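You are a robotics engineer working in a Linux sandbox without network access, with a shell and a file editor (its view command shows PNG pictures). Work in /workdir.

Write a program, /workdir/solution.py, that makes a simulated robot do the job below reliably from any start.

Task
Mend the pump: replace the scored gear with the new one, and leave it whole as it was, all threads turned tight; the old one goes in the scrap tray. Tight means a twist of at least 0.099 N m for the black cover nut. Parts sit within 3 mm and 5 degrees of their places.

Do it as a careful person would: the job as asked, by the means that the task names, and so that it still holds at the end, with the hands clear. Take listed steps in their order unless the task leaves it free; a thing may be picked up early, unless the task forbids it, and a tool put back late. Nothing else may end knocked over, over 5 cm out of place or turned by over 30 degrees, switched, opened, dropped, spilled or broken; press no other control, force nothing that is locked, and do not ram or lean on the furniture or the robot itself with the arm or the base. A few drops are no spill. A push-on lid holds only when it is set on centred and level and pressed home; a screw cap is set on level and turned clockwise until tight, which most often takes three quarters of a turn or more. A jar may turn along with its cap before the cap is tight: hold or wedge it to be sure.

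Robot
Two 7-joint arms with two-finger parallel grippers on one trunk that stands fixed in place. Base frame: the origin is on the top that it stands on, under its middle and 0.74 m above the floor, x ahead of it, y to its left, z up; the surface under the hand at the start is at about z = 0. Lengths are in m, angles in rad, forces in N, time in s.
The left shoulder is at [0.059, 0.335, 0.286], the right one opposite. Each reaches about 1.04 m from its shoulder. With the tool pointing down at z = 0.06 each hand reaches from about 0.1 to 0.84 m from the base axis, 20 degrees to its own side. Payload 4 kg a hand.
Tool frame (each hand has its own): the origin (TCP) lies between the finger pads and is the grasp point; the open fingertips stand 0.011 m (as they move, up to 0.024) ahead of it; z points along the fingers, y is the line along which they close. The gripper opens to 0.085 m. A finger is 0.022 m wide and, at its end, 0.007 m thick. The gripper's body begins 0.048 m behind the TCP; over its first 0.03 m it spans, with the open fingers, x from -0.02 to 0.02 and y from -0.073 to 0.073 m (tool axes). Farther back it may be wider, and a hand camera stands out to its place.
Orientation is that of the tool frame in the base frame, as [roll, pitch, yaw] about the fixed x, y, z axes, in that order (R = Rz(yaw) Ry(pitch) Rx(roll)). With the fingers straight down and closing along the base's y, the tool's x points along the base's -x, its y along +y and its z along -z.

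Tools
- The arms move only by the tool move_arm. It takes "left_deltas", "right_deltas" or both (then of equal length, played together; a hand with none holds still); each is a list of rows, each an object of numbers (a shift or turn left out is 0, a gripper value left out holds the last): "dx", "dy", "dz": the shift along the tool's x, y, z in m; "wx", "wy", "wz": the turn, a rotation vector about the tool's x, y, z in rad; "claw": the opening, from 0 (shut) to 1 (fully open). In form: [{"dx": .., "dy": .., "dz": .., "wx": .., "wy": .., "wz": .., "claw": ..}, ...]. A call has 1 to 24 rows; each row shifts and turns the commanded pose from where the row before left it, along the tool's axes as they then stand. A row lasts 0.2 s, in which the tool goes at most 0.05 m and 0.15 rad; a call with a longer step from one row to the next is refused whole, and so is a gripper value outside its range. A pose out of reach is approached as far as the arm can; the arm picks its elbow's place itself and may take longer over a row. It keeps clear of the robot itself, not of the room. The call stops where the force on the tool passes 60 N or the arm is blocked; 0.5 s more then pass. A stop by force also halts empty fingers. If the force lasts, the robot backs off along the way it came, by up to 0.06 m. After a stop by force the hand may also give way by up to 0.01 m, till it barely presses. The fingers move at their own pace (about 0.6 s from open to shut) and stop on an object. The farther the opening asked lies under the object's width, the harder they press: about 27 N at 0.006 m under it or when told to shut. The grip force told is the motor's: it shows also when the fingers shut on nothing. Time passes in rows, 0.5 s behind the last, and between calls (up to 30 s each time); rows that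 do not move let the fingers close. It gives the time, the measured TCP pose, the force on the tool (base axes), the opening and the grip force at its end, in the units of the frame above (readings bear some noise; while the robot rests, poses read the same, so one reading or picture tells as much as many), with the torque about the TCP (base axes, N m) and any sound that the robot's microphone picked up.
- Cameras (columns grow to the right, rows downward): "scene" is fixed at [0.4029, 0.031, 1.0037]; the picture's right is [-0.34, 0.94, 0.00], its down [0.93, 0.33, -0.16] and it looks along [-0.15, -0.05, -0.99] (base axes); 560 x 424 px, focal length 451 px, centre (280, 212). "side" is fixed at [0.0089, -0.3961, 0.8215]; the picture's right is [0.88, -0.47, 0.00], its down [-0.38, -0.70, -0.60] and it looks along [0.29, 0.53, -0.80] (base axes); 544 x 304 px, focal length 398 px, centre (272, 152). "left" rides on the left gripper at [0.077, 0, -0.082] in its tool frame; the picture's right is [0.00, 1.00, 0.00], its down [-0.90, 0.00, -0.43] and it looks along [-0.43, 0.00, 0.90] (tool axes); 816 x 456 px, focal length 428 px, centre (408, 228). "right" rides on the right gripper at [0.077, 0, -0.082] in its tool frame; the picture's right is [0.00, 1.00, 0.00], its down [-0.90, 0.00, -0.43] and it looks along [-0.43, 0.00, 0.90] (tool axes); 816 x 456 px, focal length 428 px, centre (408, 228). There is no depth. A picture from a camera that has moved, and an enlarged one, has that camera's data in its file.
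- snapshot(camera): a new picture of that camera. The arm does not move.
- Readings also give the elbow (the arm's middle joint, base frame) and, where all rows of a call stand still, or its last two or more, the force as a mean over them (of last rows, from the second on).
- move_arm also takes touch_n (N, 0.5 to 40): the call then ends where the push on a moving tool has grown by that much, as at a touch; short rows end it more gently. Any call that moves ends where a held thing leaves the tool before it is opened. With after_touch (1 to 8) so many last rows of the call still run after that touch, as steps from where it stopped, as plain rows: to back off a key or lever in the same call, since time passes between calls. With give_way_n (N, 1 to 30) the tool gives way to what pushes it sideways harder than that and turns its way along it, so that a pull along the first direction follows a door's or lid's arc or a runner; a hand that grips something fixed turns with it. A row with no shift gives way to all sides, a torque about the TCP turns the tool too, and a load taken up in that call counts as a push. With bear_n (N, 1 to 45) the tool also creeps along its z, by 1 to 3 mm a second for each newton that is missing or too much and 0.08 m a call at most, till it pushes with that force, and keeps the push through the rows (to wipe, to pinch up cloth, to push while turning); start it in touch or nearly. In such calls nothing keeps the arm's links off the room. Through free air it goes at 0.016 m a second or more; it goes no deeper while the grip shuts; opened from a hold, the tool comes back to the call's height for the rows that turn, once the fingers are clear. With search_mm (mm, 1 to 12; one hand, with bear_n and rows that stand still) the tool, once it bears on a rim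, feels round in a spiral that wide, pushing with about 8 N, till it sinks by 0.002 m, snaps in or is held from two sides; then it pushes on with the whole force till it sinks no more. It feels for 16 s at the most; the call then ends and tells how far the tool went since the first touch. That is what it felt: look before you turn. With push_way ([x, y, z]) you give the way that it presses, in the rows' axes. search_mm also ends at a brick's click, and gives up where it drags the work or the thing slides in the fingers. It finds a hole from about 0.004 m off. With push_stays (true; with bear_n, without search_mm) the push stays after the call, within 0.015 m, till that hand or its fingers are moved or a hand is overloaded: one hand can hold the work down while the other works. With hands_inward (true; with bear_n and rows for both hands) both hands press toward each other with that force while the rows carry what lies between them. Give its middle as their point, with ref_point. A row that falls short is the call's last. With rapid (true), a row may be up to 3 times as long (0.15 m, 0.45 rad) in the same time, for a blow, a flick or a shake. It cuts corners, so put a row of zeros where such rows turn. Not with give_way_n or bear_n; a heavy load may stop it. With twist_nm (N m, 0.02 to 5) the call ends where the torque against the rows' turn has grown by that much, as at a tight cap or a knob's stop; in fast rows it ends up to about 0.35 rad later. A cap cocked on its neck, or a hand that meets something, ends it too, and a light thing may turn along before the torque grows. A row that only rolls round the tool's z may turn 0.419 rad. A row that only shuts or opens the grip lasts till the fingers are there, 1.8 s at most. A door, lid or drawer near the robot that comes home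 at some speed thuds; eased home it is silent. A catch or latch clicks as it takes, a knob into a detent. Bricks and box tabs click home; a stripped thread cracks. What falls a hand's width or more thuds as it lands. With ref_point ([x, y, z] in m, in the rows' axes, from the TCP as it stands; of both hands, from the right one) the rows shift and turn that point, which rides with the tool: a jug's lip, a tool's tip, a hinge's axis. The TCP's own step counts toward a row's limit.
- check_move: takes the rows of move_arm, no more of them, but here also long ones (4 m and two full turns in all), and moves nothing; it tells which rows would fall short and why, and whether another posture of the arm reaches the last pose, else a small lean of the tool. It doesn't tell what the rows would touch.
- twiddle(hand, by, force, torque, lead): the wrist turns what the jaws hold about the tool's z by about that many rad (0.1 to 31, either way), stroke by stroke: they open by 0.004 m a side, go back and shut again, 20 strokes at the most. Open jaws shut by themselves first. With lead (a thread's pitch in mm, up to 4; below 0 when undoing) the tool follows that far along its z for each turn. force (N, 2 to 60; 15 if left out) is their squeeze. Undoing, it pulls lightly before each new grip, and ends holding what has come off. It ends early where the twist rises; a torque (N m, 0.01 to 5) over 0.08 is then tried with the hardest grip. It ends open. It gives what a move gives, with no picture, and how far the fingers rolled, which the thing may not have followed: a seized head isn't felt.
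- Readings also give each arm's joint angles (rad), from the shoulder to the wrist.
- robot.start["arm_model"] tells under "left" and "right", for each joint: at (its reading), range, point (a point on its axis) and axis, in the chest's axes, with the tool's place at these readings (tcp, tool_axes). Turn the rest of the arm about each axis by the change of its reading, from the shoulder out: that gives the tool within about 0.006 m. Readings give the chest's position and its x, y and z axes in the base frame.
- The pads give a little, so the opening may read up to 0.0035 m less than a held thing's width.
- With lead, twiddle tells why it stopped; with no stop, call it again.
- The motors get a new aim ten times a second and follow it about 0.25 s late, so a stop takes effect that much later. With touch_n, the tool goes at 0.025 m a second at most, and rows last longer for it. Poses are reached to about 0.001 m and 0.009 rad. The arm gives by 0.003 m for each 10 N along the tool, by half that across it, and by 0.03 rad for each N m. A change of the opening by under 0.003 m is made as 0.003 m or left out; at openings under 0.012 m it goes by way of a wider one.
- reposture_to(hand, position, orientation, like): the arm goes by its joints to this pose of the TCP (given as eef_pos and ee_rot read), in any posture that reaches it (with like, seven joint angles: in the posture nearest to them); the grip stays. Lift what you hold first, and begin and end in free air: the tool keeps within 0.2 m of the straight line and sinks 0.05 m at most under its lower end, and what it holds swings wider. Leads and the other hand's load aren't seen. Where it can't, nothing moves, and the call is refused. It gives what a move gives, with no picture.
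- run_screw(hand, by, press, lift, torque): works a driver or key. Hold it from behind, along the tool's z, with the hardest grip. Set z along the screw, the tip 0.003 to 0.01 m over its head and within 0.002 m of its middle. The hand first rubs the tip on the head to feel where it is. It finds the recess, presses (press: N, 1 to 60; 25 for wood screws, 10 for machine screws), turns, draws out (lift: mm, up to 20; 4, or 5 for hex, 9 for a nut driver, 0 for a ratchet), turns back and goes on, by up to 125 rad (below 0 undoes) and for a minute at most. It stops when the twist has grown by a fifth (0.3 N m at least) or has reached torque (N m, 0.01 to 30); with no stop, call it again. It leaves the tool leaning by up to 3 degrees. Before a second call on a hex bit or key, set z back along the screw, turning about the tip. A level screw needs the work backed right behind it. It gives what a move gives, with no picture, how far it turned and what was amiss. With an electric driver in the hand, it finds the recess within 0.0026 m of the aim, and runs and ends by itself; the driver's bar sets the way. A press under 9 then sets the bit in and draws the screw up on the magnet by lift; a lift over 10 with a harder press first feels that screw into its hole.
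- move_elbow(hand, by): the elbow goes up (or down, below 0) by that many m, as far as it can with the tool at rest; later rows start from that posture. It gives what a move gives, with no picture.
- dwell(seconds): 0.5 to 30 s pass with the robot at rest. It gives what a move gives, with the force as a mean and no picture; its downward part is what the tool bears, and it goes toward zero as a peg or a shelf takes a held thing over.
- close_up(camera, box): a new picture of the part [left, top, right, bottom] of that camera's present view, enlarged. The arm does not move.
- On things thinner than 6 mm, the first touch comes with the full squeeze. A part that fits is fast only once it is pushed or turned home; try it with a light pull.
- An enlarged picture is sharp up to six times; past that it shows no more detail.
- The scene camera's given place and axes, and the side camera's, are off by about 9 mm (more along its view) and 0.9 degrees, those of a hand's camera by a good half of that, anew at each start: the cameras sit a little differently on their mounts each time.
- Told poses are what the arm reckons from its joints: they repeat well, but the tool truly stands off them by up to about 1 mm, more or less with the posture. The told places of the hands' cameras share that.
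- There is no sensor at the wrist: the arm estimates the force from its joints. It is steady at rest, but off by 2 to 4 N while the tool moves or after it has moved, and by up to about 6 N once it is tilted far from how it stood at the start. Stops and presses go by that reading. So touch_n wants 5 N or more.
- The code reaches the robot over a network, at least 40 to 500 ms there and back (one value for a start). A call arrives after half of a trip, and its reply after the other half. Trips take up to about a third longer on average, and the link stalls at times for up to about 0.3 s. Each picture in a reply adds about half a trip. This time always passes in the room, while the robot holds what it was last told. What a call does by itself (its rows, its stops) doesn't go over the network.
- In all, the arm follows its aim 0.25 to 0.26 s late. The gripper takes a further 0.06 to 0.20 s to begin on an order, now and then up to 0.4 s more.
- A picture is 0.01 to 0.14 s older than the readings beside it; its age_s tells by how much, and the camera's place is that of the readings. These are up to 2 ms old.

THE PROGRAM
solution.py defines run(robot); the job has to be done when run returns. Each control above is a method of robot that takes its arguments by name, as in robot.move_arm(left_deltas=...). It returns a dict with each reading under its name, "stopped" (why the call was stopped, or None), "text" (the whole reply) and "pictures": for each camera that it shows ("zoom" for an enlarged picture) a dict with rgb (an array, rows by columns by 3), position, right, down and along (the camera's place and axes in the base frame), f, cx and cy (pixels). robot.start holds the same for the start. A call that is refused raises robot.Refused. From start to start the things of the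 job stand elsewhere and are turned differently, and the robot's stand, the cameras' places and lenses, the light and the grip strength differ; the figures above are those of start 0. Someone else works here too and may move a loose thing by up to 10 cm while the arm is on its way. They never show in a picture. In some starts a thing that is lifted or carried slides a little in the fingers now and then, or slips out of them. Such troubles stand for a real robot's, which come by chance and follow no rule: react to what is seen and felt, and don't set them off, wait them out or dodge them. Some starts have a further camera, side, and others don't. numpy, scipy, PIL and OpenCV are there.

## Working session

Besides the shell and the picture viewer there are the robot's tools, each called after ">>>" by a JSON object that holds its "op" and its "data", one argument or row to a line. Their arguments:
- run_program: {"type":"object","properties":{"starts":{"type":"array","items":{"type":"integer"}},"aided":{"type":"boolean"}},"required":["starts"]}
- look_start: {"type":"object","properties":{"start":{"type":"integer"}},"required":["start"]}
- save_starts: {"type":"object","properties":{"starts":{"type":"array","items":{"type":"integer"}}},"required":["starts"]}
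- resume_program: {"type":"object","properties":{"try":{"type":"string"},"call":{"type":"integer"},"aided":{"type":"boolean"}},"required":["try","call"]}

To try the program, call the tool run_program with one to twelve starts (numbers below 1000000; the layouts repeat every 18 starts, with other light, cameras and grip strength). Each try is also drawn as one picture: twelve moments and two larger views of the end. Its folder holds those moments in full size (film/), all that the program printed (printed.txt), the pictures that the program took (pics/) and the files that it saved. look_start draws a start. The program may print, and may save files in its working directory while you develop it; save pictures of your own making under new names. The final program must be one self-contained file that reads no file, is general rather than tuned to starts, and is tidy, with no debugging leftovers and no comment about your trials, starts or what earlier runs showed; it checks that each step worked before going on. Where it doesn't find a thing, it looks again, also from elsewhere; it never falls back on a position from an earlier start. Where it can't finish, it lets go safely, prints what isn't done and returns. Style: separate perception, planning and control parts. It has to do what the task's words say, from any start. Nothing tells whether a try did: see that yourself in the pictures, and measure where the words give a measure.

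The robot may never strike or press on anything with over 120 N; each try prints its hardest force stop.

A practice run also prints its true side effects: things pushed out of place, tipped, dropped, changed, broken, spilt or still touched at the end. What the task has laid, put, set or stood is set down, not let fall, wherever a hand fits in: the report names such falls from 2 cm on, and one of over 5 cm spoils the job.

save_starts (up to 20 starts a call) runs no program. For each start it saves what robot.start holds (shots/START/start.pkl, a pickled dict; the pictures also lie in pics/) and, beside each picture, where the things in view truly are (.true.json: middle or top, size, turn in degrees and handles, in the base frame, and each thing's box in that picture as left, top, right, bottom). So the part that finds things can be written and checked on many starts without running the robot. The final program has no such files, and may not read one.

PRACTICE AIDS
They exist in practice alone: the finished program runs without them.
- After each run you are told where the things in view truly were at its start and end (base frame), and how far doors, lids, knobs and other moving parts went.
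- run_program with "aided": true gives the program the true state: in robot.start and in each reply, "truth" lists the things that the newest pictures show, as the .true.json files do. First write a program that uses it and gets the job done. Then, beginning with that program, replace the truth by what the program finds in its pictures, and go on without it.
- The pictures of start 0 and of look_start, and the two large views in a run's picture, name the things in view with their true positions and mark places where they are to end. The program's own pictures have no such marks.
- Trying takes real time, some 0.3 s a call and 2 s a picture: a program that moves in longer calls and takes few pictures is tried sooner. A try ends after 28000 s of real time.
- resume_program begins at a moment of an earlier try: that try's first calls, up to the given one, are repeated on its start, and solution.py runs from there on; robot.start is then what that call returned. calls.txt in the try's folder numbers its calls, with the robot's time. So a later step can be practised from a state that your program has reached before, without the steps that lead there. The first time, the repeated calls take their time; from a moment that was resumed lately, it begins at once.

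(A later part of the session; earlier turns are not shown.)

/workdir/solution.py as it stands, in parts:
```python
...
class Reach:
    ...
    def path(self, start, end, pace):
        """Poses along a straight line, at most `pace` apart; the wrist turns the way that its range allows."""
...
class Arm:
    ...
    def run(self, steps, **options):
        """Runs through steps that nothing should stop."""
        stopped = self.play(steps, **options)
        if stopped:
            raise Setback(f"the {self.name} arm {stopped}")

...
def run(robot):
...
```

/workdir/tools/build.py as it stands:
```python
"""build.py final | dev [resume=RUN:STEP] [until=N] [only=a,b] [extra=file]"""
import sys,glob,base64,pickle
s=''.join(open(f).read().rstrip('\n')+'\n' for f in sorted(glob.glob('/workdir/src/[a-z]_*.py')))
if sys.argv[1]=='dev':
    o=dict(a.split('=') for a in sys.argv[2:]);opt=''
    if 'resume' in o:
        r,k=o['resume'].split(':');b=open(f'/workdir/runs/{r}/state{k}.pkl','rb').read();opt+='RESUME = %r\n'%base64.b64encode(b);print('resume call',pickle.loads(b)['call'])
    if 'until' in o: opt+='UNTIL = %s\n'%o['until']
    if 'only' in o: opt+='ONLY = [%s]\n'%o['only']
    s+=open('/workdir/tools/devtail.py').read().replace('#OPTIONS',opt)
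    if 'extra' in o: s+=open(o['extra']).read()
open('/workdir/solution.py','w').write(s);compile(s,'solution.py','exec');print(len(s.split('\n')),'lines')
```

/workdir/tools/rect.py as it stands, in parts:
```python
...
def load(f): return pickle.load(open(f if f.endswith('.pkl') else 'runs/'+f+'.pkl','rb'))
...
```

```bash
cd /workdir && cat src/f_control.py
```

```text
# ======================================================================================
# Control
# ======================================================================================

WIDEST = 0.085
ROLL_STEP = 0.24
FLIP = pose(turn=math.pi * X)


class Arm:
    """One arm with its hand and camera.

    The robot takes steps from the pose that it was last told, so that pose is tracked as `aim`.
    """

    def __init__(self, robot, name):
        self.robot, self.name = robot, name
        self.reach = Reach(robot.start, name)
        self.load, self.strength = None, 0.0
        self.read(robot.start)
        self.aim = self.pose
        self.camera = Camera(self, robot.start["pictures"][name])
        self.rest = self.reach.untwisted((0.42, self.reach.side * max(0.4, abs(self.pose[1, 3])), 0.44))

    def read(self, reply):
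        keys = ("eef_pos", "ee_rot", "width", "finger_force", "elbow", "joint angles")
        position, angles, self.opening, self.squeeze, elbow, joints = (reply[f"{self.name}_{key}"] for key in keys)
        self.pose = pose(position, Rotation.from_euler("xyz", angles).as_rotvec()) @ FLIP
        self.elbow, self.wrist_flipped = np.array(elbow), joints[5] < 0

    def call(self, control, **arguments):
        try:
            reply = getattr(self.robot, control)(**arguments)
        except self.robot.Refused as why:
            self.aim = self.pose
            raise Setback(f"the robot refused {control}: {why}") from why
        self.read(reply)
        return reply

    def play(self, steps, **options):
        """Runs through steps, each a pose of the hand or an opening of the jaws; tells why it stopped early."""
        stopped = None
        while steps and not stopped:
            rows = []
            for step in steps[:24]:
                if np.ndim(step):
                    move = FLIP @ inverse(self.aim) @ step @ FLIP
                    values = map(float, (*move[:3, 3], *turn_of(move)))
                    rows.append(dict(zip(("dx", "dy", "dz", "wx", "wy", "wz"), values)))
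                    self.aim = step
                else:
                    rows.append({"claw": float(step / WIDEST)})
            stopped = self.call("move_arm", **{f"{self.name}_deltas": rows}, **options)["stopped"]
            steps = steps[24:]
        if stopped:
            self.aim = self.pose
        grip = self.load and self.load.grip
        if grip and (self.opening < grip.width - grip.slack - 1.5 * MM or "left the tool" in (stopped or "")):
            part, self.load = self.load, None
            raise Slip(part)
        return stopped

    def run(self, steps, **options):
        """Runs through steps that nothing should stop."""
        stopped = self.play(steps, **options)
        if stopped:
            raise Setback(f"the {self.name} arm {stopped}")

    def way_to(self, target, pace=0.04):
        """Steps to a pose, which make up for most of what the hand is now off its aim."""
        self.aim = blend(self.aim, self.pose, 0.6)
        return self.reach.path(self.aim, target, pace)

    def go(self, target, pace=0.04):
        self.run(self.way_to(target, pace) + [target])
        distance, angle = apart(self.pose, target)
        if distance > 6 * MM or angle > 0.06:
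            self.aim = self.pose
            if target[2, 3] > CARRY_HEIGHT + self.lowest() - 1 * MM:
                self.reach.bar(target)
            raise Setback(f"the {self.name} hand did not get where it was sent")

    def feel(self, target, force, pace=5 * MM):
        """Goes toward a pose until it meets this force; tells whether it did."""
        return bool(self.play(self.way_to(target, pace), touch_n=force))

    def slide(self, rise, force, pace=5 * MM):
        """Goes straight up or down until it meets this force; tells whether it did."""
        return bool(self.play(self.reach.path(self.aim, shifted(self.aim, rise * Z), pace), touch_n=force))

    def set_jaws(self, opening):
        self.run([opening])

    def lowest(self):
        """How far the fingertips or the load reach below the grasp point."""
        hanging = -carry(self.load.place, self.load.outline(0))[:, 2].min() if self.load else 0
        return max(hanging, 0.025)

    def rise(self):
        """Goes straight up to where it clears everything on the bench."""
        height = CARRY_HEIGHT + self.lowest()
        if self.pose[2, 3] < height - 5 * MM:
            self.run(self.reach.path(self.aim, at_height(self.aim, height), 0.025))

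    def travel(self, target):
        """Goes over everything on the bench to a pose, or to above it if it is low."""
        self.rise()
        if self.wrist_flipped:
            self.unwind()
        self.go(at_height(target, max(target[2, 3], CARRY_HEIGHT + self.lowest())))
        self.lift_elbow()

    def lift_elbow(self):
        if self.reach.swing(self.pose, self.elbow) > 0.1 and abs(self.reach.twist(self.pose)) < 2.2:
            with contextlib.suppress(Setback):
                self.call("move_elbow", hand=self.name, by=0.3)

    def unwind(self):
        """Goes to the rest pose and takes the posture that all later moves assume."""
        raised = upright((0.4, self.pose[1, 3], 0.42), yaw_of(self.pose))
        self.run([blend(self.aim, raised, share) for share in np.linspace(0, 1, 13)[1:]])
        angles = Rotation.from_matrix((self.rest @ FLIP)[:3, :3]).as_euler("xyz")
        self.call("reposture_to", hand=self.name, position=self.rest[:3, 3].tolist(), orientation=angles.tolist(),
                  like=self.reach.elbow_up(self.rest))
        self.aim = self.pose
        self.lift_elbow()

    def shut(self, part, opening=0.0, first=()):
        """Shuts the jaws on a part that they stand round, after some last steps."""
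        self.run([*first, opening])
        if abs(self.opening - part.grip.width) > part.grip.slack:
            raise Setback(f"the jaws did not close on the {part.name}")
        if opening == 0:
            self.strength = self.squeeze

    def screw(self, nut, angle):
        """Steps that turn the hand about a nut, following its thread."""
        count = math.ceil(abs(angle) / ROLL_STEP)
        axis = inverse(self.pose) @ nut.pose
        return [self.aim @ axis @ along_thread(angle * k / count) @ inverse(axis) for k in range(1, count + 1)]

    def wind_to(self, hand, opening):
        """Opens the jaws and rolls the wrist round what they stand over, to this pose."""
        self.aim = blend(self.aim, self.pose, 0.6)
        turn = self.reach.twist(hand) - self.reach.twist(self.aim)
        count = max(1, math.ceil(abs(turn) / ROLL_STEP))
        unturned = hand @ pose(turn=-turn * Z)
        steps = [blend(self.aim, unturned, k / count) @ pose(turn=turn * k / count * Z) for k in range(1, count + 1)]
        self.run([opening, *steps, hand], rapid=True)

    def twiddle(self, angle, torque):
        """Turns a nut clockwise by about this angle; tells whether it met this torque. It ends open."""
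        stopped = self.call("twiddle", hand=self.name, by=angle, lead=PITCH, torque=torque)["stopped"]
        self.aim = self.pose
        return "torque asked for" in (stopped or "")


class Hands:
    """Picks parts up and puts them in place with either arm, looking before and after each move that matters."""

    def __init__(self, robot, scene, planner):
        self.scene, self.planner = scene, planner
        self.arms = [Arm(robot, "left"), Arm(robot, "right")]

    def use(self, arm):
        """Makes this the arm at work; the other one rests."""
        if arm is not self.arm:
            self.arm.travel(self.arm.rest)
            self.arm = arm

    def get_ready(self):
        for self.arm in self.arms:
            self.arm.unwind()
        for arm in reversed(self.arms):
            self.use(arm)
            self.calibrate(arm)

    def calibrate(self, arm):
        for x, y in ((0.34, 0.08), (0.3, 0.0), (0.38, 0.14)):
            arm.travel(arm.reach.untwisted((x, arm.reach.side * y, 0.3)))
            arm.set_jaws(WIDEST)
            view = arm.camera.view()
            arm.camera.balance(view)
            arm.camera.find_pads(view)
            pictures = [arm.camera.view_pads((side,)) for side in (0, 1)]
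            arm.set_jaws(NUT_GRIP.opening)
            if arm.camera.fit_mount(pictures + [arm.camera.view_pads((0, 1))]):
                return
        raise Trouble(f"the {arm.name} camera does not show the finger pads")

    def search(self, *things):
        """Looks for things from high above, from one place after another, and maps the bench."""
        arm, scene = self.arm, self.scene
        searches, views = [Search(scene, thing) for thing in things], []
        arm.rise()
        arm.set_jaws(WIDEST)
        for lookout in arm.reach.lookouts():
            arm.travel(lookout)
            views.append(arm.camera.view())
            scene.survey(views[-1])
            searches = [search for search in searches if not search.finds(arm.camera, views[-1])]
            if not searches:
                arm.set_jaws(NUT_GRIP.opening)
                for view in (*views, arm.camera.view()):
                    scene.survey(view)
                return
        raise Trouble(f"the {searches[0].thing.name} is nowhere to be seen")

    def reach_for(self, part, seat=None, twist=0.0):
        """Brings open jaws round a part; gives the pose for the hand to shut in."""
        arm, hand = self.planner.grasp(sorted(self.arms, key=lambda arm: arm is not self.arm), part, seat, twist)
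        self.use(arm)
        arm.rise()
        arm.set_jaws(part.grip.opening)
        arm.travel(hand)
        self.scene.confirm(arm.camera, part.host, part)
        _, hand = self.planner.grasp([arm], part, seat, twist)
        if apart(arm.pose, hand)[1] > 20 * DEG:
            arm.travel(hand)
        grasp = inverse(part.pose) @ hand
        top = PUMP_TOP if self.scene.under(part.pose[:3, 3]) is self.scene.pump else TRAY_RIM if part.cramped else 0
        if part.cramped:
            self.planner.tried.append(hand)
        arm.go(approach(hand, max(top * MM, part.corners(0)[:, 2].max()) + 0.031), pace=0.02)
        self.scene.confirm(arm.camera, part)
        if arm.feel(part.pose @ grasp, 8):
            part.cramped = part.host is not self.scene.pump
            raise Setback(f"the fingers met something on their way to the {part.name}")
        return part.pose @ grasp

    def pick_up(self, part, seat):
        """Takes a part, unless it is held already, and draws it clear of the pump if it is in or on it."""
        if self.arm.load is not part:
            hand = self.reach_for(part, seat)
            self.arm.shut(part, first=self.arm.way_to(hand))
            self.take_hold(part)
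            if part.pose[2, 3] > TRAY_RIM * MM and self.arm.slide((PUMP_TOP + 3) * MM - part.pose[2, 3], 25):
                self.let_go(*part.likely)
                raise Setback(f"the {part.name} does not come out")

    def take(self, part, seat):
        """Picks a part up. First it is laid on open ground if it is cramped, and rolled upright if it has fallen."""
        for _ in range(ATTEMPTS):
            try:
                if not (part.fallen or part.cramped):
                    return self.pick_up(part, seat)
                self.pick_up(part, self.planner.parking_seat(part))
            except OutOfReach:
                if part.cramped or part.host is self.scene.pump:
                    raise
                part.cramped = True
            else:
                self.lay_down()
                self.search(part)
        raise Trouble(f"the {part.name} can't be stood up")

    def take_hold(self, part):
        part.likely = part.pose, part.host
        self.scene.move(part, part.pose, self.arm)
        self.arm.load = part

    def goal(self, seat):
        """The pose that the held part is to take on its seat."""
        part = self.arm.load
        goal = self.planner.goal(self.arm, part, inverse(part.place), seat)
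        if goal is None:
            raise Setback(f"there is no place within reach for the {part.name}")
        return goal

    def hover(self, seat):
        """Carries the held part to above its seat and sees that this is there and free; gives the part's goal."""
        arm, part, scene = self.arm, self.arm.load, self.scene
        goal = self.goal(seat)
        for _ in range(ATTEMPTS):
            arm.travel(goal @ inverse(part.place))
            if seat.host:
                scene.look_at_load(arm)
                scene.confirm(arm.camera, seat.host)
            else:
                scene.bench.update(arm.camera.view(), goal[:3, 3], (part.shape.radius + 25) * MM)
                seat = self.planner.still_free(part, seat)
            last, goal = goal, self.goal(seat)
            if apart(last, goal)[0] < 8 * MM and apart(last, goal)[1] < 45 * DEG:
                return goal
        raise Setback(f"no place stays free for the {part.name}")

    def set_down(self, seat):
        """Lowers the held part until it rests on its seat; gives its pose there."""
        arm, part = self.arm, self.arm.load
        goal = self.hover(seat)
        part.likely = goal, seat.host
        mouth = shifted(goal, seat.depth * Z)
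        arm.go(shifted(mouth, (16 if seat.host else 22) * MM * Z) @ inverse(part.place), pace=0.015)
        self.scene.look_at_load(arm)
        met = False
        if seat.depth:
            self.line_up(mouth)
        else:
            met = arm.feel(shifted(goal, 4 * MM * Z) @ inverse(part.place), 8)
        for height, pace in ((4 * MM, 3 * MM), (-2.5 * MM, 1.5 * MM)):
            drop = part.pose[2, 3] - goal[2, 3] - height
            met = met or (drop > 1 * MM and arm.slide(-drop, 7, pace))
        if part.pose[2, 3] - goal[2, 3] > (2 if seat.depth else 5) * MM:
            raise Setback(f"the {part.name} stopped short of its place")
        return goal

    def line_up(self, mouth):
        """Brings the held part down to just above a pose, in short steps that each put its miss right."""
        arm, part = self.arm, self.arm.load
        for gap in (10, 7, 5, 4, 3, 2.5, 2):
            arm.go(shifted(mouth, gap * MM * Z) @ inverse(part.place))
            miss = inverse(mouth) @ part.pose
            if gap <= 5 and length(miss[:2, 3]) < 0.35 * MM and length(turn_of(miss)) < 0.012:
                return

    def let_go(self, resting, host):
        part, self.arm.load = self.arm.load, None
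        self.scene.move(part, resting, host)
        self.arm.set_jaws(part.grip.opening)
        self.arm.rise()

    def lay_down(self):
        """Lays the held part on the mat by touch, however it sits in the fingers."""
        arm, part = self.arm, self.arm.load
        goal = self.hover(self.planner.parking_seat(part))
        arm.go(shifted(goal, 22 * MM * Z) @ inverse(part.place), pace=0.015)
        arm.slide(-24 * MM, 7, 2 * MM)
        self.let_go(goal, None)

    def deliver(self, part, seat):
        """Takes a part to its seat, lets go of it and sees that it is there."""
        self.take(part, seat)
        self.let_go(self.set_down(seat), seat.host)
        self.scene.confirm(self.arm.camera, part.host, part)

    def recover(self, setback, afresh):
        """Gets the hand clear after a setback and finds what is missing. To begin afresh, it lays its load down."""
        arm, scene = self.arm, self.scene
        if isinstance(setback, Slip):
            scene.move(setback.thing, *setback.thing.likely)
        if not arm.load and arm.squeeze > 5:
            arm.set_jaws(np.clip(arm.opening + 8 * MM, NUT_GRIP.opening, WIDEST))
        arm.rise()
        lost = [setback.thing] if isinstance(setback, Missing) else [scene.pump, scene.tray] if afresh else []
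        if lost and arm.load:
            lost.append(arm.load)
            self.lay_down()
        if lost:
            self.search(*lost)
```

```bash
cd /workdir && python tools/build.py dev extra=tools/x_rain.py && mkdir -p /tmp/t && cd /tmp/t && python - <<'E'
import pickle,sys,glob
sys.path.insert(0,'/workdir')
import solution as S
st=pickle.load(open(sorted(glob.glob('/workdir/shots/*/start.pkl'))[0],'rb'))
class R:
    class Refused(Exception): pass
    start=st
    def move_arm(self,**k): raise RuntimeError('reached the robot')
S.run(R())
E
tail -5 /tmp/t/log.txt
```

```text
2157 lines
             ~~~~~~~~~~~~~~~~~~~~~~~~~~~^^^^^
  File "<stdin>", line 8, in move_arm
RuntimeError: reached the robot

0 0s PRINT The hands are not clear: reached the robot.
```

```bash
cd /workdir && cat src/d_seeing.py
```

```text
# ======================================================================================
# Perception: cameras, things and the bench
# ======================================================================================

FIXED = 1e-6
SMALL = 15.0
MAT = np.array([-0.11, 0.146, -0.036])


def tints(colours):
    """Colours without their brightness."""
    logs = np.log(colours + 8)
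    return logs - logs.mean(-1, keepdims=True)


class Camera:
    """The camera on one hand. It learns how it sits there by looking at the finger pads."""

    def __init__(self, arm, picture):
        self.arm, self.gains = arm, np.ones(3)
        told = np.eye(4)
        told[:3] = np.column_stack([picture[key] for key in ("right", "down", "along", "position")])
        self.told_mount = self.mount = inverse(arm.pose) @ told
        self.whole = View(picture, told)

    def view(self, points=None, subject=None):
        """A new picture, enlarged to these points if given. What the hand covers is hidden, but for the subject."""
        arm = self.arm
        if points is None:
            picture = arm.robot.snapshot(camera=arm.name)["pictures"][arm.name]
        else:
            picture = arm.robot.close_up(camera=arm.name, box=self._window(points))["pictures"]["zoom"]
        view = View(picture, arm.pose @ self.mount, self.gains)
        for box in finger_boxes(arm.opening):
            view.hide(carry(inverse(self.mount), box))
        if arm.load not in (None, subject):
            view.hide(carry(inverse(self.mount) @ arm.load.place, arm.load.outline(2 * MM)))
        return view

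    def _window(self, points):
        pixels = self.whole.pixels(carry(inverse(self.arm.pose @ self.mount), points))
        full = np.array(self.whole.clear.shape[::-1])
        low, high = np.clip(pixels.min(0), 0, full), np.clip(pixels.max(0), 0, full)
        size = full * np.clip(((high - low) / full).max(), 0.2, 1)
        corner = np.clip((low + high - size) / 2, 0, full - size)
        return [int(round(value)) for value in (*corner, *(corner + size))]

    def balance(self, view):
        """Sets the gains so that the green mat has the tint MAT."""
        tint = tints(view.blurred(2))
        self.gains = self.gains * np.exp(MAT - np.median(tint[tint.argmax(2) == 1], 0))

    def find_pads(self, view):
        """Sets the mount roughly, from a picture of the open fingers."""
        hand = inverse(self.told_mount)
        shifts = grid((0.010, 0.010, 0.016), (0.001, 0.001, 0.002))
        score = sum(agreement(pad_shape(), view, hand @ pad_pose(self.arm.opening, side), shifts, 0.6 * MM)
                    for side in (0, 1))
        self.mount = inverse(shifted(hand, shifts[score.argmax()]))

    def view_pads(self, sides):
        """An enlarged picture of these pads, as fit_mount takes it."""
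        opening = self.arm.opening
        corners = [carry(self.arm.pose @ pad_pose(opening, side), pad_shape().box(3 * MM)) for side in sides]
        return self.view(np.concatenate(corners)), opening, sides

    def fit_mount(self, pictures):
        """Sets the mount finely; tells whether the pads were seen well."""
        hand = inverse(self.mount)
        sightings = [(pad_shape(), view, lambda x, k=k, opening=opening, side=side:
                      hand @ change(x) @ pad_pose(opening + x[6 + k], side))
                     for k, (view, opening, sides) in enumerate(pictures) for side in sides]
        spread = [4 * MM] * 3 + [0.008] * 3 + [0.1 * MM] * len(pictures)
        x, supports = adjust(sightings, spread, np.array([1.5, 1, 0.5, 0.3, 0.2]) * MM)
        self.mount = inverse(hand @ change(x))
        return min(supports) > 0.5


class Thing:
    """Something that the job deals with. It goes along with its host: another thing, a hand or none.

    It counts as seen when `enough` of its edges are found. Parts that are handled have `grips`: for when
    they stand, when they have `fallen` over, and when their place is too `cramped` for either. While a
    part is held, `likely` is the pose and the host at which it is first looked for if it should slip.
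    """

    def __init__(self, name, shape, enough, *grips):
        self.name, self.shape, self.enough, self.grips = name, shape, enough, grips
        self.host, self.place, self.likely = None, np.eye(4), (None, None)
        self.fallen = self.cramped = False

    @property
    def pose(self):
        return self.place if self.host is None else self.host.pose @ self.place

    @property
    def grip(self):
        return self.grips[2 if self.cramped else 1 if self.fallen else 0]

    @property
    def most_tilt(self):
        """How far a part may lean and still be taken as if it stood."""
        return MOST_LEAN + max(self.grips[0].leans)

    def put(self, T, host=None):
        self.host, self.place = host, T if host is None else inverse(host.pose) @ T

    def outline(self, margin):
        """Points (own frame) whose hull encloses the thing with a margin."""
        points = self.shape.samples[:, :3] * MM
        return points + margin * unit(points - points.mean(0))

    def corners(self, margin):
        return carry(self.pose, self.shape.box(margin))


def fit_resting(shape, view, expected, reach, turn, rise=FIXED):
    """Finds a shape that rests within `reach`, `turn` and `rise` of a pose; gives its pose and support."""
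    face = shape.face * MM * Z
    frame = pose(carry(expected, face))
    spans, spread = (reach, reach, 0, 0, 0, min(turn, shape.period / 2)), (0, 0, rise, 4 * rise, 4 * rise, 0)
    found, support = locate(shape, view, frame, spans, spread, inverse(frame) @ expected)
    return upright(carry(found, face), yaw_of(found @ inverse(expected))) @ inverse(frame) @ expected, support


def fit_rolled(shape, view, rough, reach):
    """Finds a tilted shape that lies within `reach` of a rough pose, but may be turned about its own axis."""
    middle = pose(shape.middle())
    spans = (reach, reach, reach / 3, 0, 0, min(shape.period, FLAT) / 2)
    return locate(shape, view, rough @ middle, spans, (0, 0, 0, 0.05, 0.05, 0), inverse(middle))[0]


def fit_askew(shape, view, seat, tilt):
    """Finds a shape that has fallen onto its seat and leans there by up to this tilt."""
    middle, reach = pose(shape.middle()), min(0.6 * shape.radius, 14) * MM
    found = shifted(seat, reach * Z)
    for shift, turn in ((reach, tilt), (reach / 3, 12 * DEG)):
        spans, spread = (shift, shift, 0, turn, turn, 0), (0, 0, 10 * MM, 0, 0, 0.1)
        rough, _ = locate(shape, view, found @ middle, spans, spread, inverse(middle))
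        found = fit_rolled(shape, view, rough, reach / 3)
    return found, even_support(shape, view, found)


def fit_loose(shape, view, spot, floors):
    """Finds the likeliest way for a shape to lie on one of these floors (mm), where the picture shows a spot."""
    reach, lean = min(0.8 * shape.radius, 24) * MM, 0.1 if shape.radius > SMALL else FIXED
    middle, spread, fits = pose(shape.middle()), (0, 0, 10 * MM, lean, lean, 0), []
    for floor, tilt in itertools.product(floors, shape.tilts):
        rest = pose(turn=tilt * Y) @ pose(turn=shape.period / 2 * Z) @ inverse(middle)
        centre = on_ray(view.camera[:3, 3], spot, floor * MM - shape.lowest(rest))
        if math.sin(tilt) < 0.1:
            fits.append(locate(shape, view, pose(centre), (reach, reach, 0, 0, 0, shape.period / 2), spread, rest)[0])
            continue
        for yaw in (0, math.pi):
            rough, _ = locate(shape, view, upright(centre, yaw), (reach, reach, 0, 0, 0, math.pi / 2), spread, rest)
            fits.append(fit_rolled(shape, view, rough, reach / 3))
    return max(((found, even_support(shape, view, found)) for found in fits), key=lambda fit: fit[1])


def fit_along(shape, view, eye, seeming):
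    """Finds a shape that seemed to have some pose from another eye, and so how far from that it really is."""
    middle, lean = carry(seeming, shape.middle()), 0.05 if shape.radius > SMALL else FIXED
    frame = pose(middle, np.cross(Z, unit(eye - middle)))
    found, support = locate(shape, view, frame, (2 * MM, 2 * MM, 24 * MM, 0, 0, 0), (0, 0, 0, lean, lean, 0.05),
                            inverse(frame) @ seeming)
    again = carry(found, shape.middle())
    middle, miss = crossing((eye, middle), (view.camera[:3, 3], again))
    return shifted(found, middle - again), support if miss < 3 * MM else 0.0


def fit_held(part, view, hand, slack):
    """Finds a part that may have slid and swung between the pads, by `slack` times a little.

    A small part doesn't tell its distance from the camera, so it is taken to have slid straight down.
    """
    between = inverse(part.place)
    pivot = upright(np.add(part.grip.tips, (0, 0, 6 * MM)), yaw_of(between))
    spin = part.shape.period / 2 if part.grip.round else 0
    across = 3 * MM * slack if part.shape.radius > SMALL else 0
    spans = (across, 0, 3 * MM * slack, 0, 8 * DEG * slack, spin)
    spread = (FIXED, 1 * MM, 0, FIXED, 0, 0.02)
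    return locate(part.shape, view, hand @ part.place @ pivot, spans, spread, inverse(pivot))


def height_over(seat, found, view):
    """How far above its seat a part is that must be on the seat's axis and seems to be at `found`."""
    eye = view.camera[:3, 3]
    ray = found[:3, 3] - eye
    share = (seat[:2, 3] - eye[:2]) @ ray[:2] / (ray[:2] @ ray[:2])
    return eye[2] + share * ray[2] - seat[2, 3]


def redness(colours):
    """Above 0 for the tray's red, below 0 for green, blue and the brown of wood."""
    red, green, blue = np.moveaxis(tints(colours), -1, 0)
    return np.minimum(red - green, red - 2 * green + blue)


def is_warm(colours):
    """True for the brown of wood and for red."""
    red, _, blue = np.moveaxis(tints(colours), -1, 0)
    return red - blue > 0.35


def colours_inside(view, shape, T):
    """The colours that a picture shows well inside the outline of a flat shape."""
    pixels = view.project(carry(T, grid(shape.box(-9 * MM).max(0) * (1, 1, 0), 0.005) + shape.face * MM * Z))
    return lookup(view.blurred(2), pixels[view.is_clear(pixels)])


def is_red_inside(view, tray):
    red = redness(colours_inside(view, tray_shape(), tray))
    return len(red) > 100 and np.mean(red > 0.15) > 0.5 and np.mean(red < -0.3) < 0.08


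def is_wood_inside(view, board):
    colours = colours_inside(view, board_shape(), board)
    return len(colours) > 400 and np.mean(is_warm(colours) & (redness(colours) < 0.15)) > 0.75


def red_patch(view):
    """The pose of the largest red patch in a picture, with y along its length; a list of one or none."""
    image, clear, places = view.plan(TRAY_RIM * MM, 2 * MM)
    red = cv2.medianBlur(((redness(image) > 0.15) & clear).astype(np.uint8), 3)
    _, labels, sizes, _ = cv2.connectedComponentsWithStats(red)
    if sizes[1:, 4].max(initial=0) < 1000:
        return []
    centre, (wide, long), turn = cv2.minAreaRect(np.float32(places[labels == 1 + sizes[1:, 4].argmax(), :2]))
    return [upright((*centre, 0), (turn + (90 if wide > long else 0)) * DEG)]


class Bench:
    """Maps of where the green mat is bare, and of where things stand that are no part of the job."""

    CELL = 3 * MM

    def __init__(self):
        self.places = work_area(0, self.CELL)
        self.bare, self.foreign = np.zeros((2, *self.places.shape[:2]), bool)
        self.heights = np.zeros(self.bare.shape)

    def update(self, view, centre=Z, radius=np.inf):
        """Renews the map of the bare mat, within a radius of a place."""
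        image, clear, _ = view.plan(0, self.CELL)
        clear &= np.linalg.norm(self.places[..., :2] - centre[:2], axis=2) < radius
        matches = np.linalg.norm(tints(image) - MAT, axis=2) < 0.65 * length(MAT)
        self.bare[clear] = cv2.medianBlur(matches.astype(np.uint8), 3)[clear] > 0

    def survey(self, view, known):
        """Renews both maps from high above. What is neither mat, wood nor a known body is taken to rise steeply."""
        self.update(view)
        image, clear, _ = view.plan(0, self.CELL)
        self.foreign[clear] = ~(self.bare | is_warm(image) | view.shows_in(known, self.places))[clear]
        self.heights = 4 * self.CELL * cv2.distanceTransform(self.foreign.astype(np.uint8), cv2.DIST_L2, 5)

    def room(self, outline, obstacles):
        """For every cell: how much bare mat would lie round an outline that was put there, with these obstacles."""
        half = math.ceil(np.abs(outline[:, :2]).max() / self.CELL)
        footprint = fill(np.zeros((2 * half + 1,) * 2, np.uint8), outline[:, :2] / self.CELL + half, 1)
        bare = self.bare.astype(np.uint8)
        for points in obstacles:
            fill(bare, np.column_stack(self.cells(points)[::-1]), 0)
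        room = cv2.distanceTransform(np.pad(bare, 1), cv2.DIST_L2, 5)[1:-1, 1:-1]
        return cv2.erode(room, footprint) * self.CELL

    def cells(self, points):
        """The rows and columns of the cells under points."""
        cells = np.round((points - self.places[0, 0])[..., 1::-1] / self.CELL).astype(int)
        return tuple(np.moveaxis(np.clip(cells, 0, np.array(self.bare.shape) - 1), -1, 0))


class Scene:
    """What is known of the things on the bench, and the looks that renew it."""

    def __init__(self):
        self.bench = Bench()
        self.pump = Thing("pump", pump_shape(True), 0.55)
        self.tray = Thing("scrap tray", tray_shape(), 0.4)
        self.board = Thing("gear board", board_shape(), 0.5)
        self.cover = Thing("cover", cover_shape(), 0.55, COVER_GRIP, COVER_GRIP, COVER_GRIP)
        self.drive = Thing("drive gear", gear_shape(True, PUMP_TOP - POCKET_FLOOR), 0.45)
        self.old_gear = Thing("scored gear", gear_shape(True), 0.45, GEAR_GRIP, FALLEN_GEAR_GRIP, GEAR_PINCH)
        self.new_gear = Thing("new gear", gear_shape(), 0.45, GEAR_GRIP, FALLEN_GEAR_GRIP, GEAR_PINCH)
        self.nuts = [Thing(f"{which} nut", nut_shape(), 0.4, NUT_GRIP, FALLEN_NUT_GRIP, NUT_PINCH)
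                     for which in ("first", "second", "third")]
        self.parts = [self.cover, self.old_gear, self.new_gear, *self.nuts]
        self.things = [self.pump, self.tray, self.drive, *self.parts]
        self.cover.put(in_pump((0, 0), BODY_TOP), self.pump)
        self.drive.put(in_pump(DRIVE, POCKET_FLOOR), self.pump)
        self.old_gear.put(in_pump(IDLER, POCKET_FLOOR), self.pump)
        for nut, stud in zip(self.nuts, STUDS):
            nut.put(in_pump(stud, COVER_TOP), self.pump)

    def move(self, thing, T, host=None):
        """Notes where a thing is now, and with that what shows of the pump and the gears."""
        thing.put(T, host)
        self.pump.shape = pump_shape(self.cover.host is self.pump)
        for gear in (self.old_gear, self.new_gear):
            gear.shape = gear_shape(True) if gear.host is self.pump else gear_shape()

    def survey(self, view):
        """Renews the maps of the bench from high above, and the pose of the gear board if that shows."""
        self.bench.survey(view, [thing.corners(8 * MM) for thing in self.things])
        board = self.board
        for candidate in itertools.chain([board.pose], scan(board.shape, view, 0, 3)):
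            found, support = fit_resting(board.shape, view, candidate, 8 * MM, 3 * DEG)
            if support > board.enough and is_wood_inside(view, found):
                return board.put(found)

    def sees(self, thing, view, reach=4 * MM):
        """Whether a picture shows a thing about where it should be; if so, its pose is renewed."""
        turn = math.pi if thing.shape.period <= FLAT and not thing.fallen else 3 * DEG
        rise = 1 * MM if thing is self.pump else FIXED
        found, support = fit_resting(thing.shape, view, thing.pose, reach, turn, rise)
        if support < thing.enough or (thing is self.tray and not is_red_inside(view, found)):
            return False
        thing.put(found, thing.host)
        return True

    def look_at(self, camera, thing, reach=4 * MM):
        return self.sees(thing, camera.view(thing.corners(reach + 3 * MM)), reach)

    def confirm(self, camera, *things):
        """Makes sure that things are still about where they were, and renews their poses."""
        for thing in filter(None, things):
            if not self.look_at(camera, thing):
                raise Missing(thing)

    def look_at_load(self, arm):
        """Renews how the held part sits between the fingers."""
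        part = arm.load
        for slack in (1, 3):
            view = arm.camera.view(part.corners(5 * MM * slack), subject=part)
            found, support = fit_held(part, view, arm.pose, slack)
            if support > part.enough:
                return part.put(found, arm)
        raise Setback(f"the {part.name} can't be made out between the fingers")

    def look_at_nut(self, camera, nut, stud):
        """Renews the yaw of a nut on its stud, and its height if that is clearly not as reckoned."""
        view = camera.view()
        reckoned = nut.place[2, 3]
        if not (self.sees(self.pump, view, 2 * MM) and self.sees(nut, view, 2 * MM)):
            raise Setback(f"the {nut.name} can't be made out on its stud")
        foot = self.pump.pose @ in_pump(stud, 0)
        height = height_over(foot, nut.pose, view)
        height = reckoned if abs(height - reckoned) < 1 * MM else height
        nut.put(upright(foot[:3, 3] + height * Z, yaw_of(nut.pose)), self.pump)

    def under(self, point):
        """The tray or the pump if a point is over it, else None."""
        for host in (self.tray, self.pump):
            if np.all(np.abs(carry(inverse(host.pose), point)[:2]) < host.shape.box()[:, :2].max(0)):
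                return host
        return None


class Search:
    """The search for one thing in pictures from high above. A loose part has to show from two places."""

    def __init__(self, scene, thing):
        self.scene, self.thing, self.lead = scene, thing, None

    def finds(self, camera, view):
        """Goes on with a whole picture from a new place; tells whether the thing is found now."""
        scene, thing = self.scene, self.thing
        if not thing.grips:
            return self._finds_standing(camera, view)
        if thing.host is scene.pump and scene.look_at(camera, thing):
            return True
        shape = gear_shape() if thing.grips[0] is GEAR_GRIP else thing.shape
        if self.lead:
            eye, seeming = self.lead
            found, support = fit_along(shape, camera.view(carry(seeming, shape.box(12 * MM))), eye, seeming)
            if support > thing.enough:
                self._settle(shape, found)
                return True
        self.lead = self._best_lead(camera, view, shape)
        return False

    def _finds_standing(self, camera, view):
        thing, last = self.thing, self.thing.pose
        for candidate in red_patch(view) if thing is self.scene.tray else scan(thing.shape, view, 0, 4):
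            thing.put(candidate)
            if self.scene.look_at(camera, thing, 2 * thing.shape.step):
                return True
        thing.put(last)
        return False

    def _spots(self, view, shape, radius):
        """Places where the picture may show the part: standing, or lying on open ground, the tray or the pump."""
        scene = self.scene
        for standing in scan(shape, view, BOARD_TOP / 2 * MM, 3):
            yield on_ray(view.camera[:3, 3], carry(standing, shape.middle()), 0)
        score, places = patchiness(view, radius)
        ground = cv2.GaussianBlur(np.float32(~scene.bench.foreign[scene.bench.cells(places)]), (0, 0), 16) ** 2
        ground[view.shows_in([other.corners(radius) for other in scene.things if other is not self.thing], places)] = 0
        for region in (ground, *(view.shows_in([host.corners(radius)], places) for host in (scene.tray, scene.pump))):
            yield from (places[cell] for cell in peaks(score * region, places, 1.5 * radius, 6))

    def _fits(self, camera, view, shape, radius):
        """Looks closely at what might be the part; gives the pose and the support of each."""
        scene, part, eye = self.scene, self.thing, view.camera[:3, 3]
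        seat, host = part.likely
        if host is scene.pump:
            yield fit_askew(shape, camera.view(carry(seat, shape.box(radius))), seat, part.most_tilt)
        for spot in self._spots(view, shape, radius):
            over_pump = scene.under(on_ray(eye, spot, BODY_TOP * MM)) is scene.pump
            floors = (BOARD_TOP / 2, BODY_TOP, STUD_TOP) if over_pump else (BOARD_TOP / 2,)
            yield fit_loose(shape, camera.view(spot + grid((2.4 * radius, 2.4 * radius, 0), 1)), spot, floors)

    def _best_lead(self, camera, view, shape):
        """The eye and the pose that the part seems to have from there, or None. Parts like it don't count."""
        eye, radius = view.camera[:3, 3], 0.8 * shape.radius * MM
        twins = [on_ray(eye, carry(other.pose, other.shape.middle()), 0) for other in self.scene.things
                 if other is not self.thing and other.shape.radius == shape.radius]
        lead, best = None, self.thing.enough
        for found, support in self._fits(camera, view, shape, radius):
            seeming = on_ray(eye, carry(found, shape.middle()), 0)
            if support > best and all(length(seeming - twin) > radius for twin in twins):
                lead, best = (eye, found), support
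            if best > 0.65:
                break
        return lead

    def _settle(self, shape, found):
        """Notes the part's pose: upright and on a known floor if it is nearly so."""
        scene, part = self.scene, self.thing
        level = tilt_of(found) < 4 * DEG
        found = upright(found[:3, 3], yaw_of(found)) if level else found
        under = scene.under(carry(found, shape.middle()))
        floors = {None: (0, BOARD_TOP), scene.tray: (TRAY_FLOOR,),
                  scene.pump: (PLATE_TOP, POCKET_FLOOR, BODY_TOP, COVER_TOP) if level else (PLATE_TOP,)}[under]
        gap = min((floor * MM - shape.lowest(found) for floor in floors), key=abs)
        stayed = level and length((found - part.pose)[:2, 3]) < 3 * MM
        host = under if under is scene.tray or (stayed and under is part.host) else None
        scene.move(part, shifted(found, gap * Z) if abs(gap) < 5 * MM else found, host)
        part.fallen, part.cramped = tilt_of(found) > part.most_tilt, False
```

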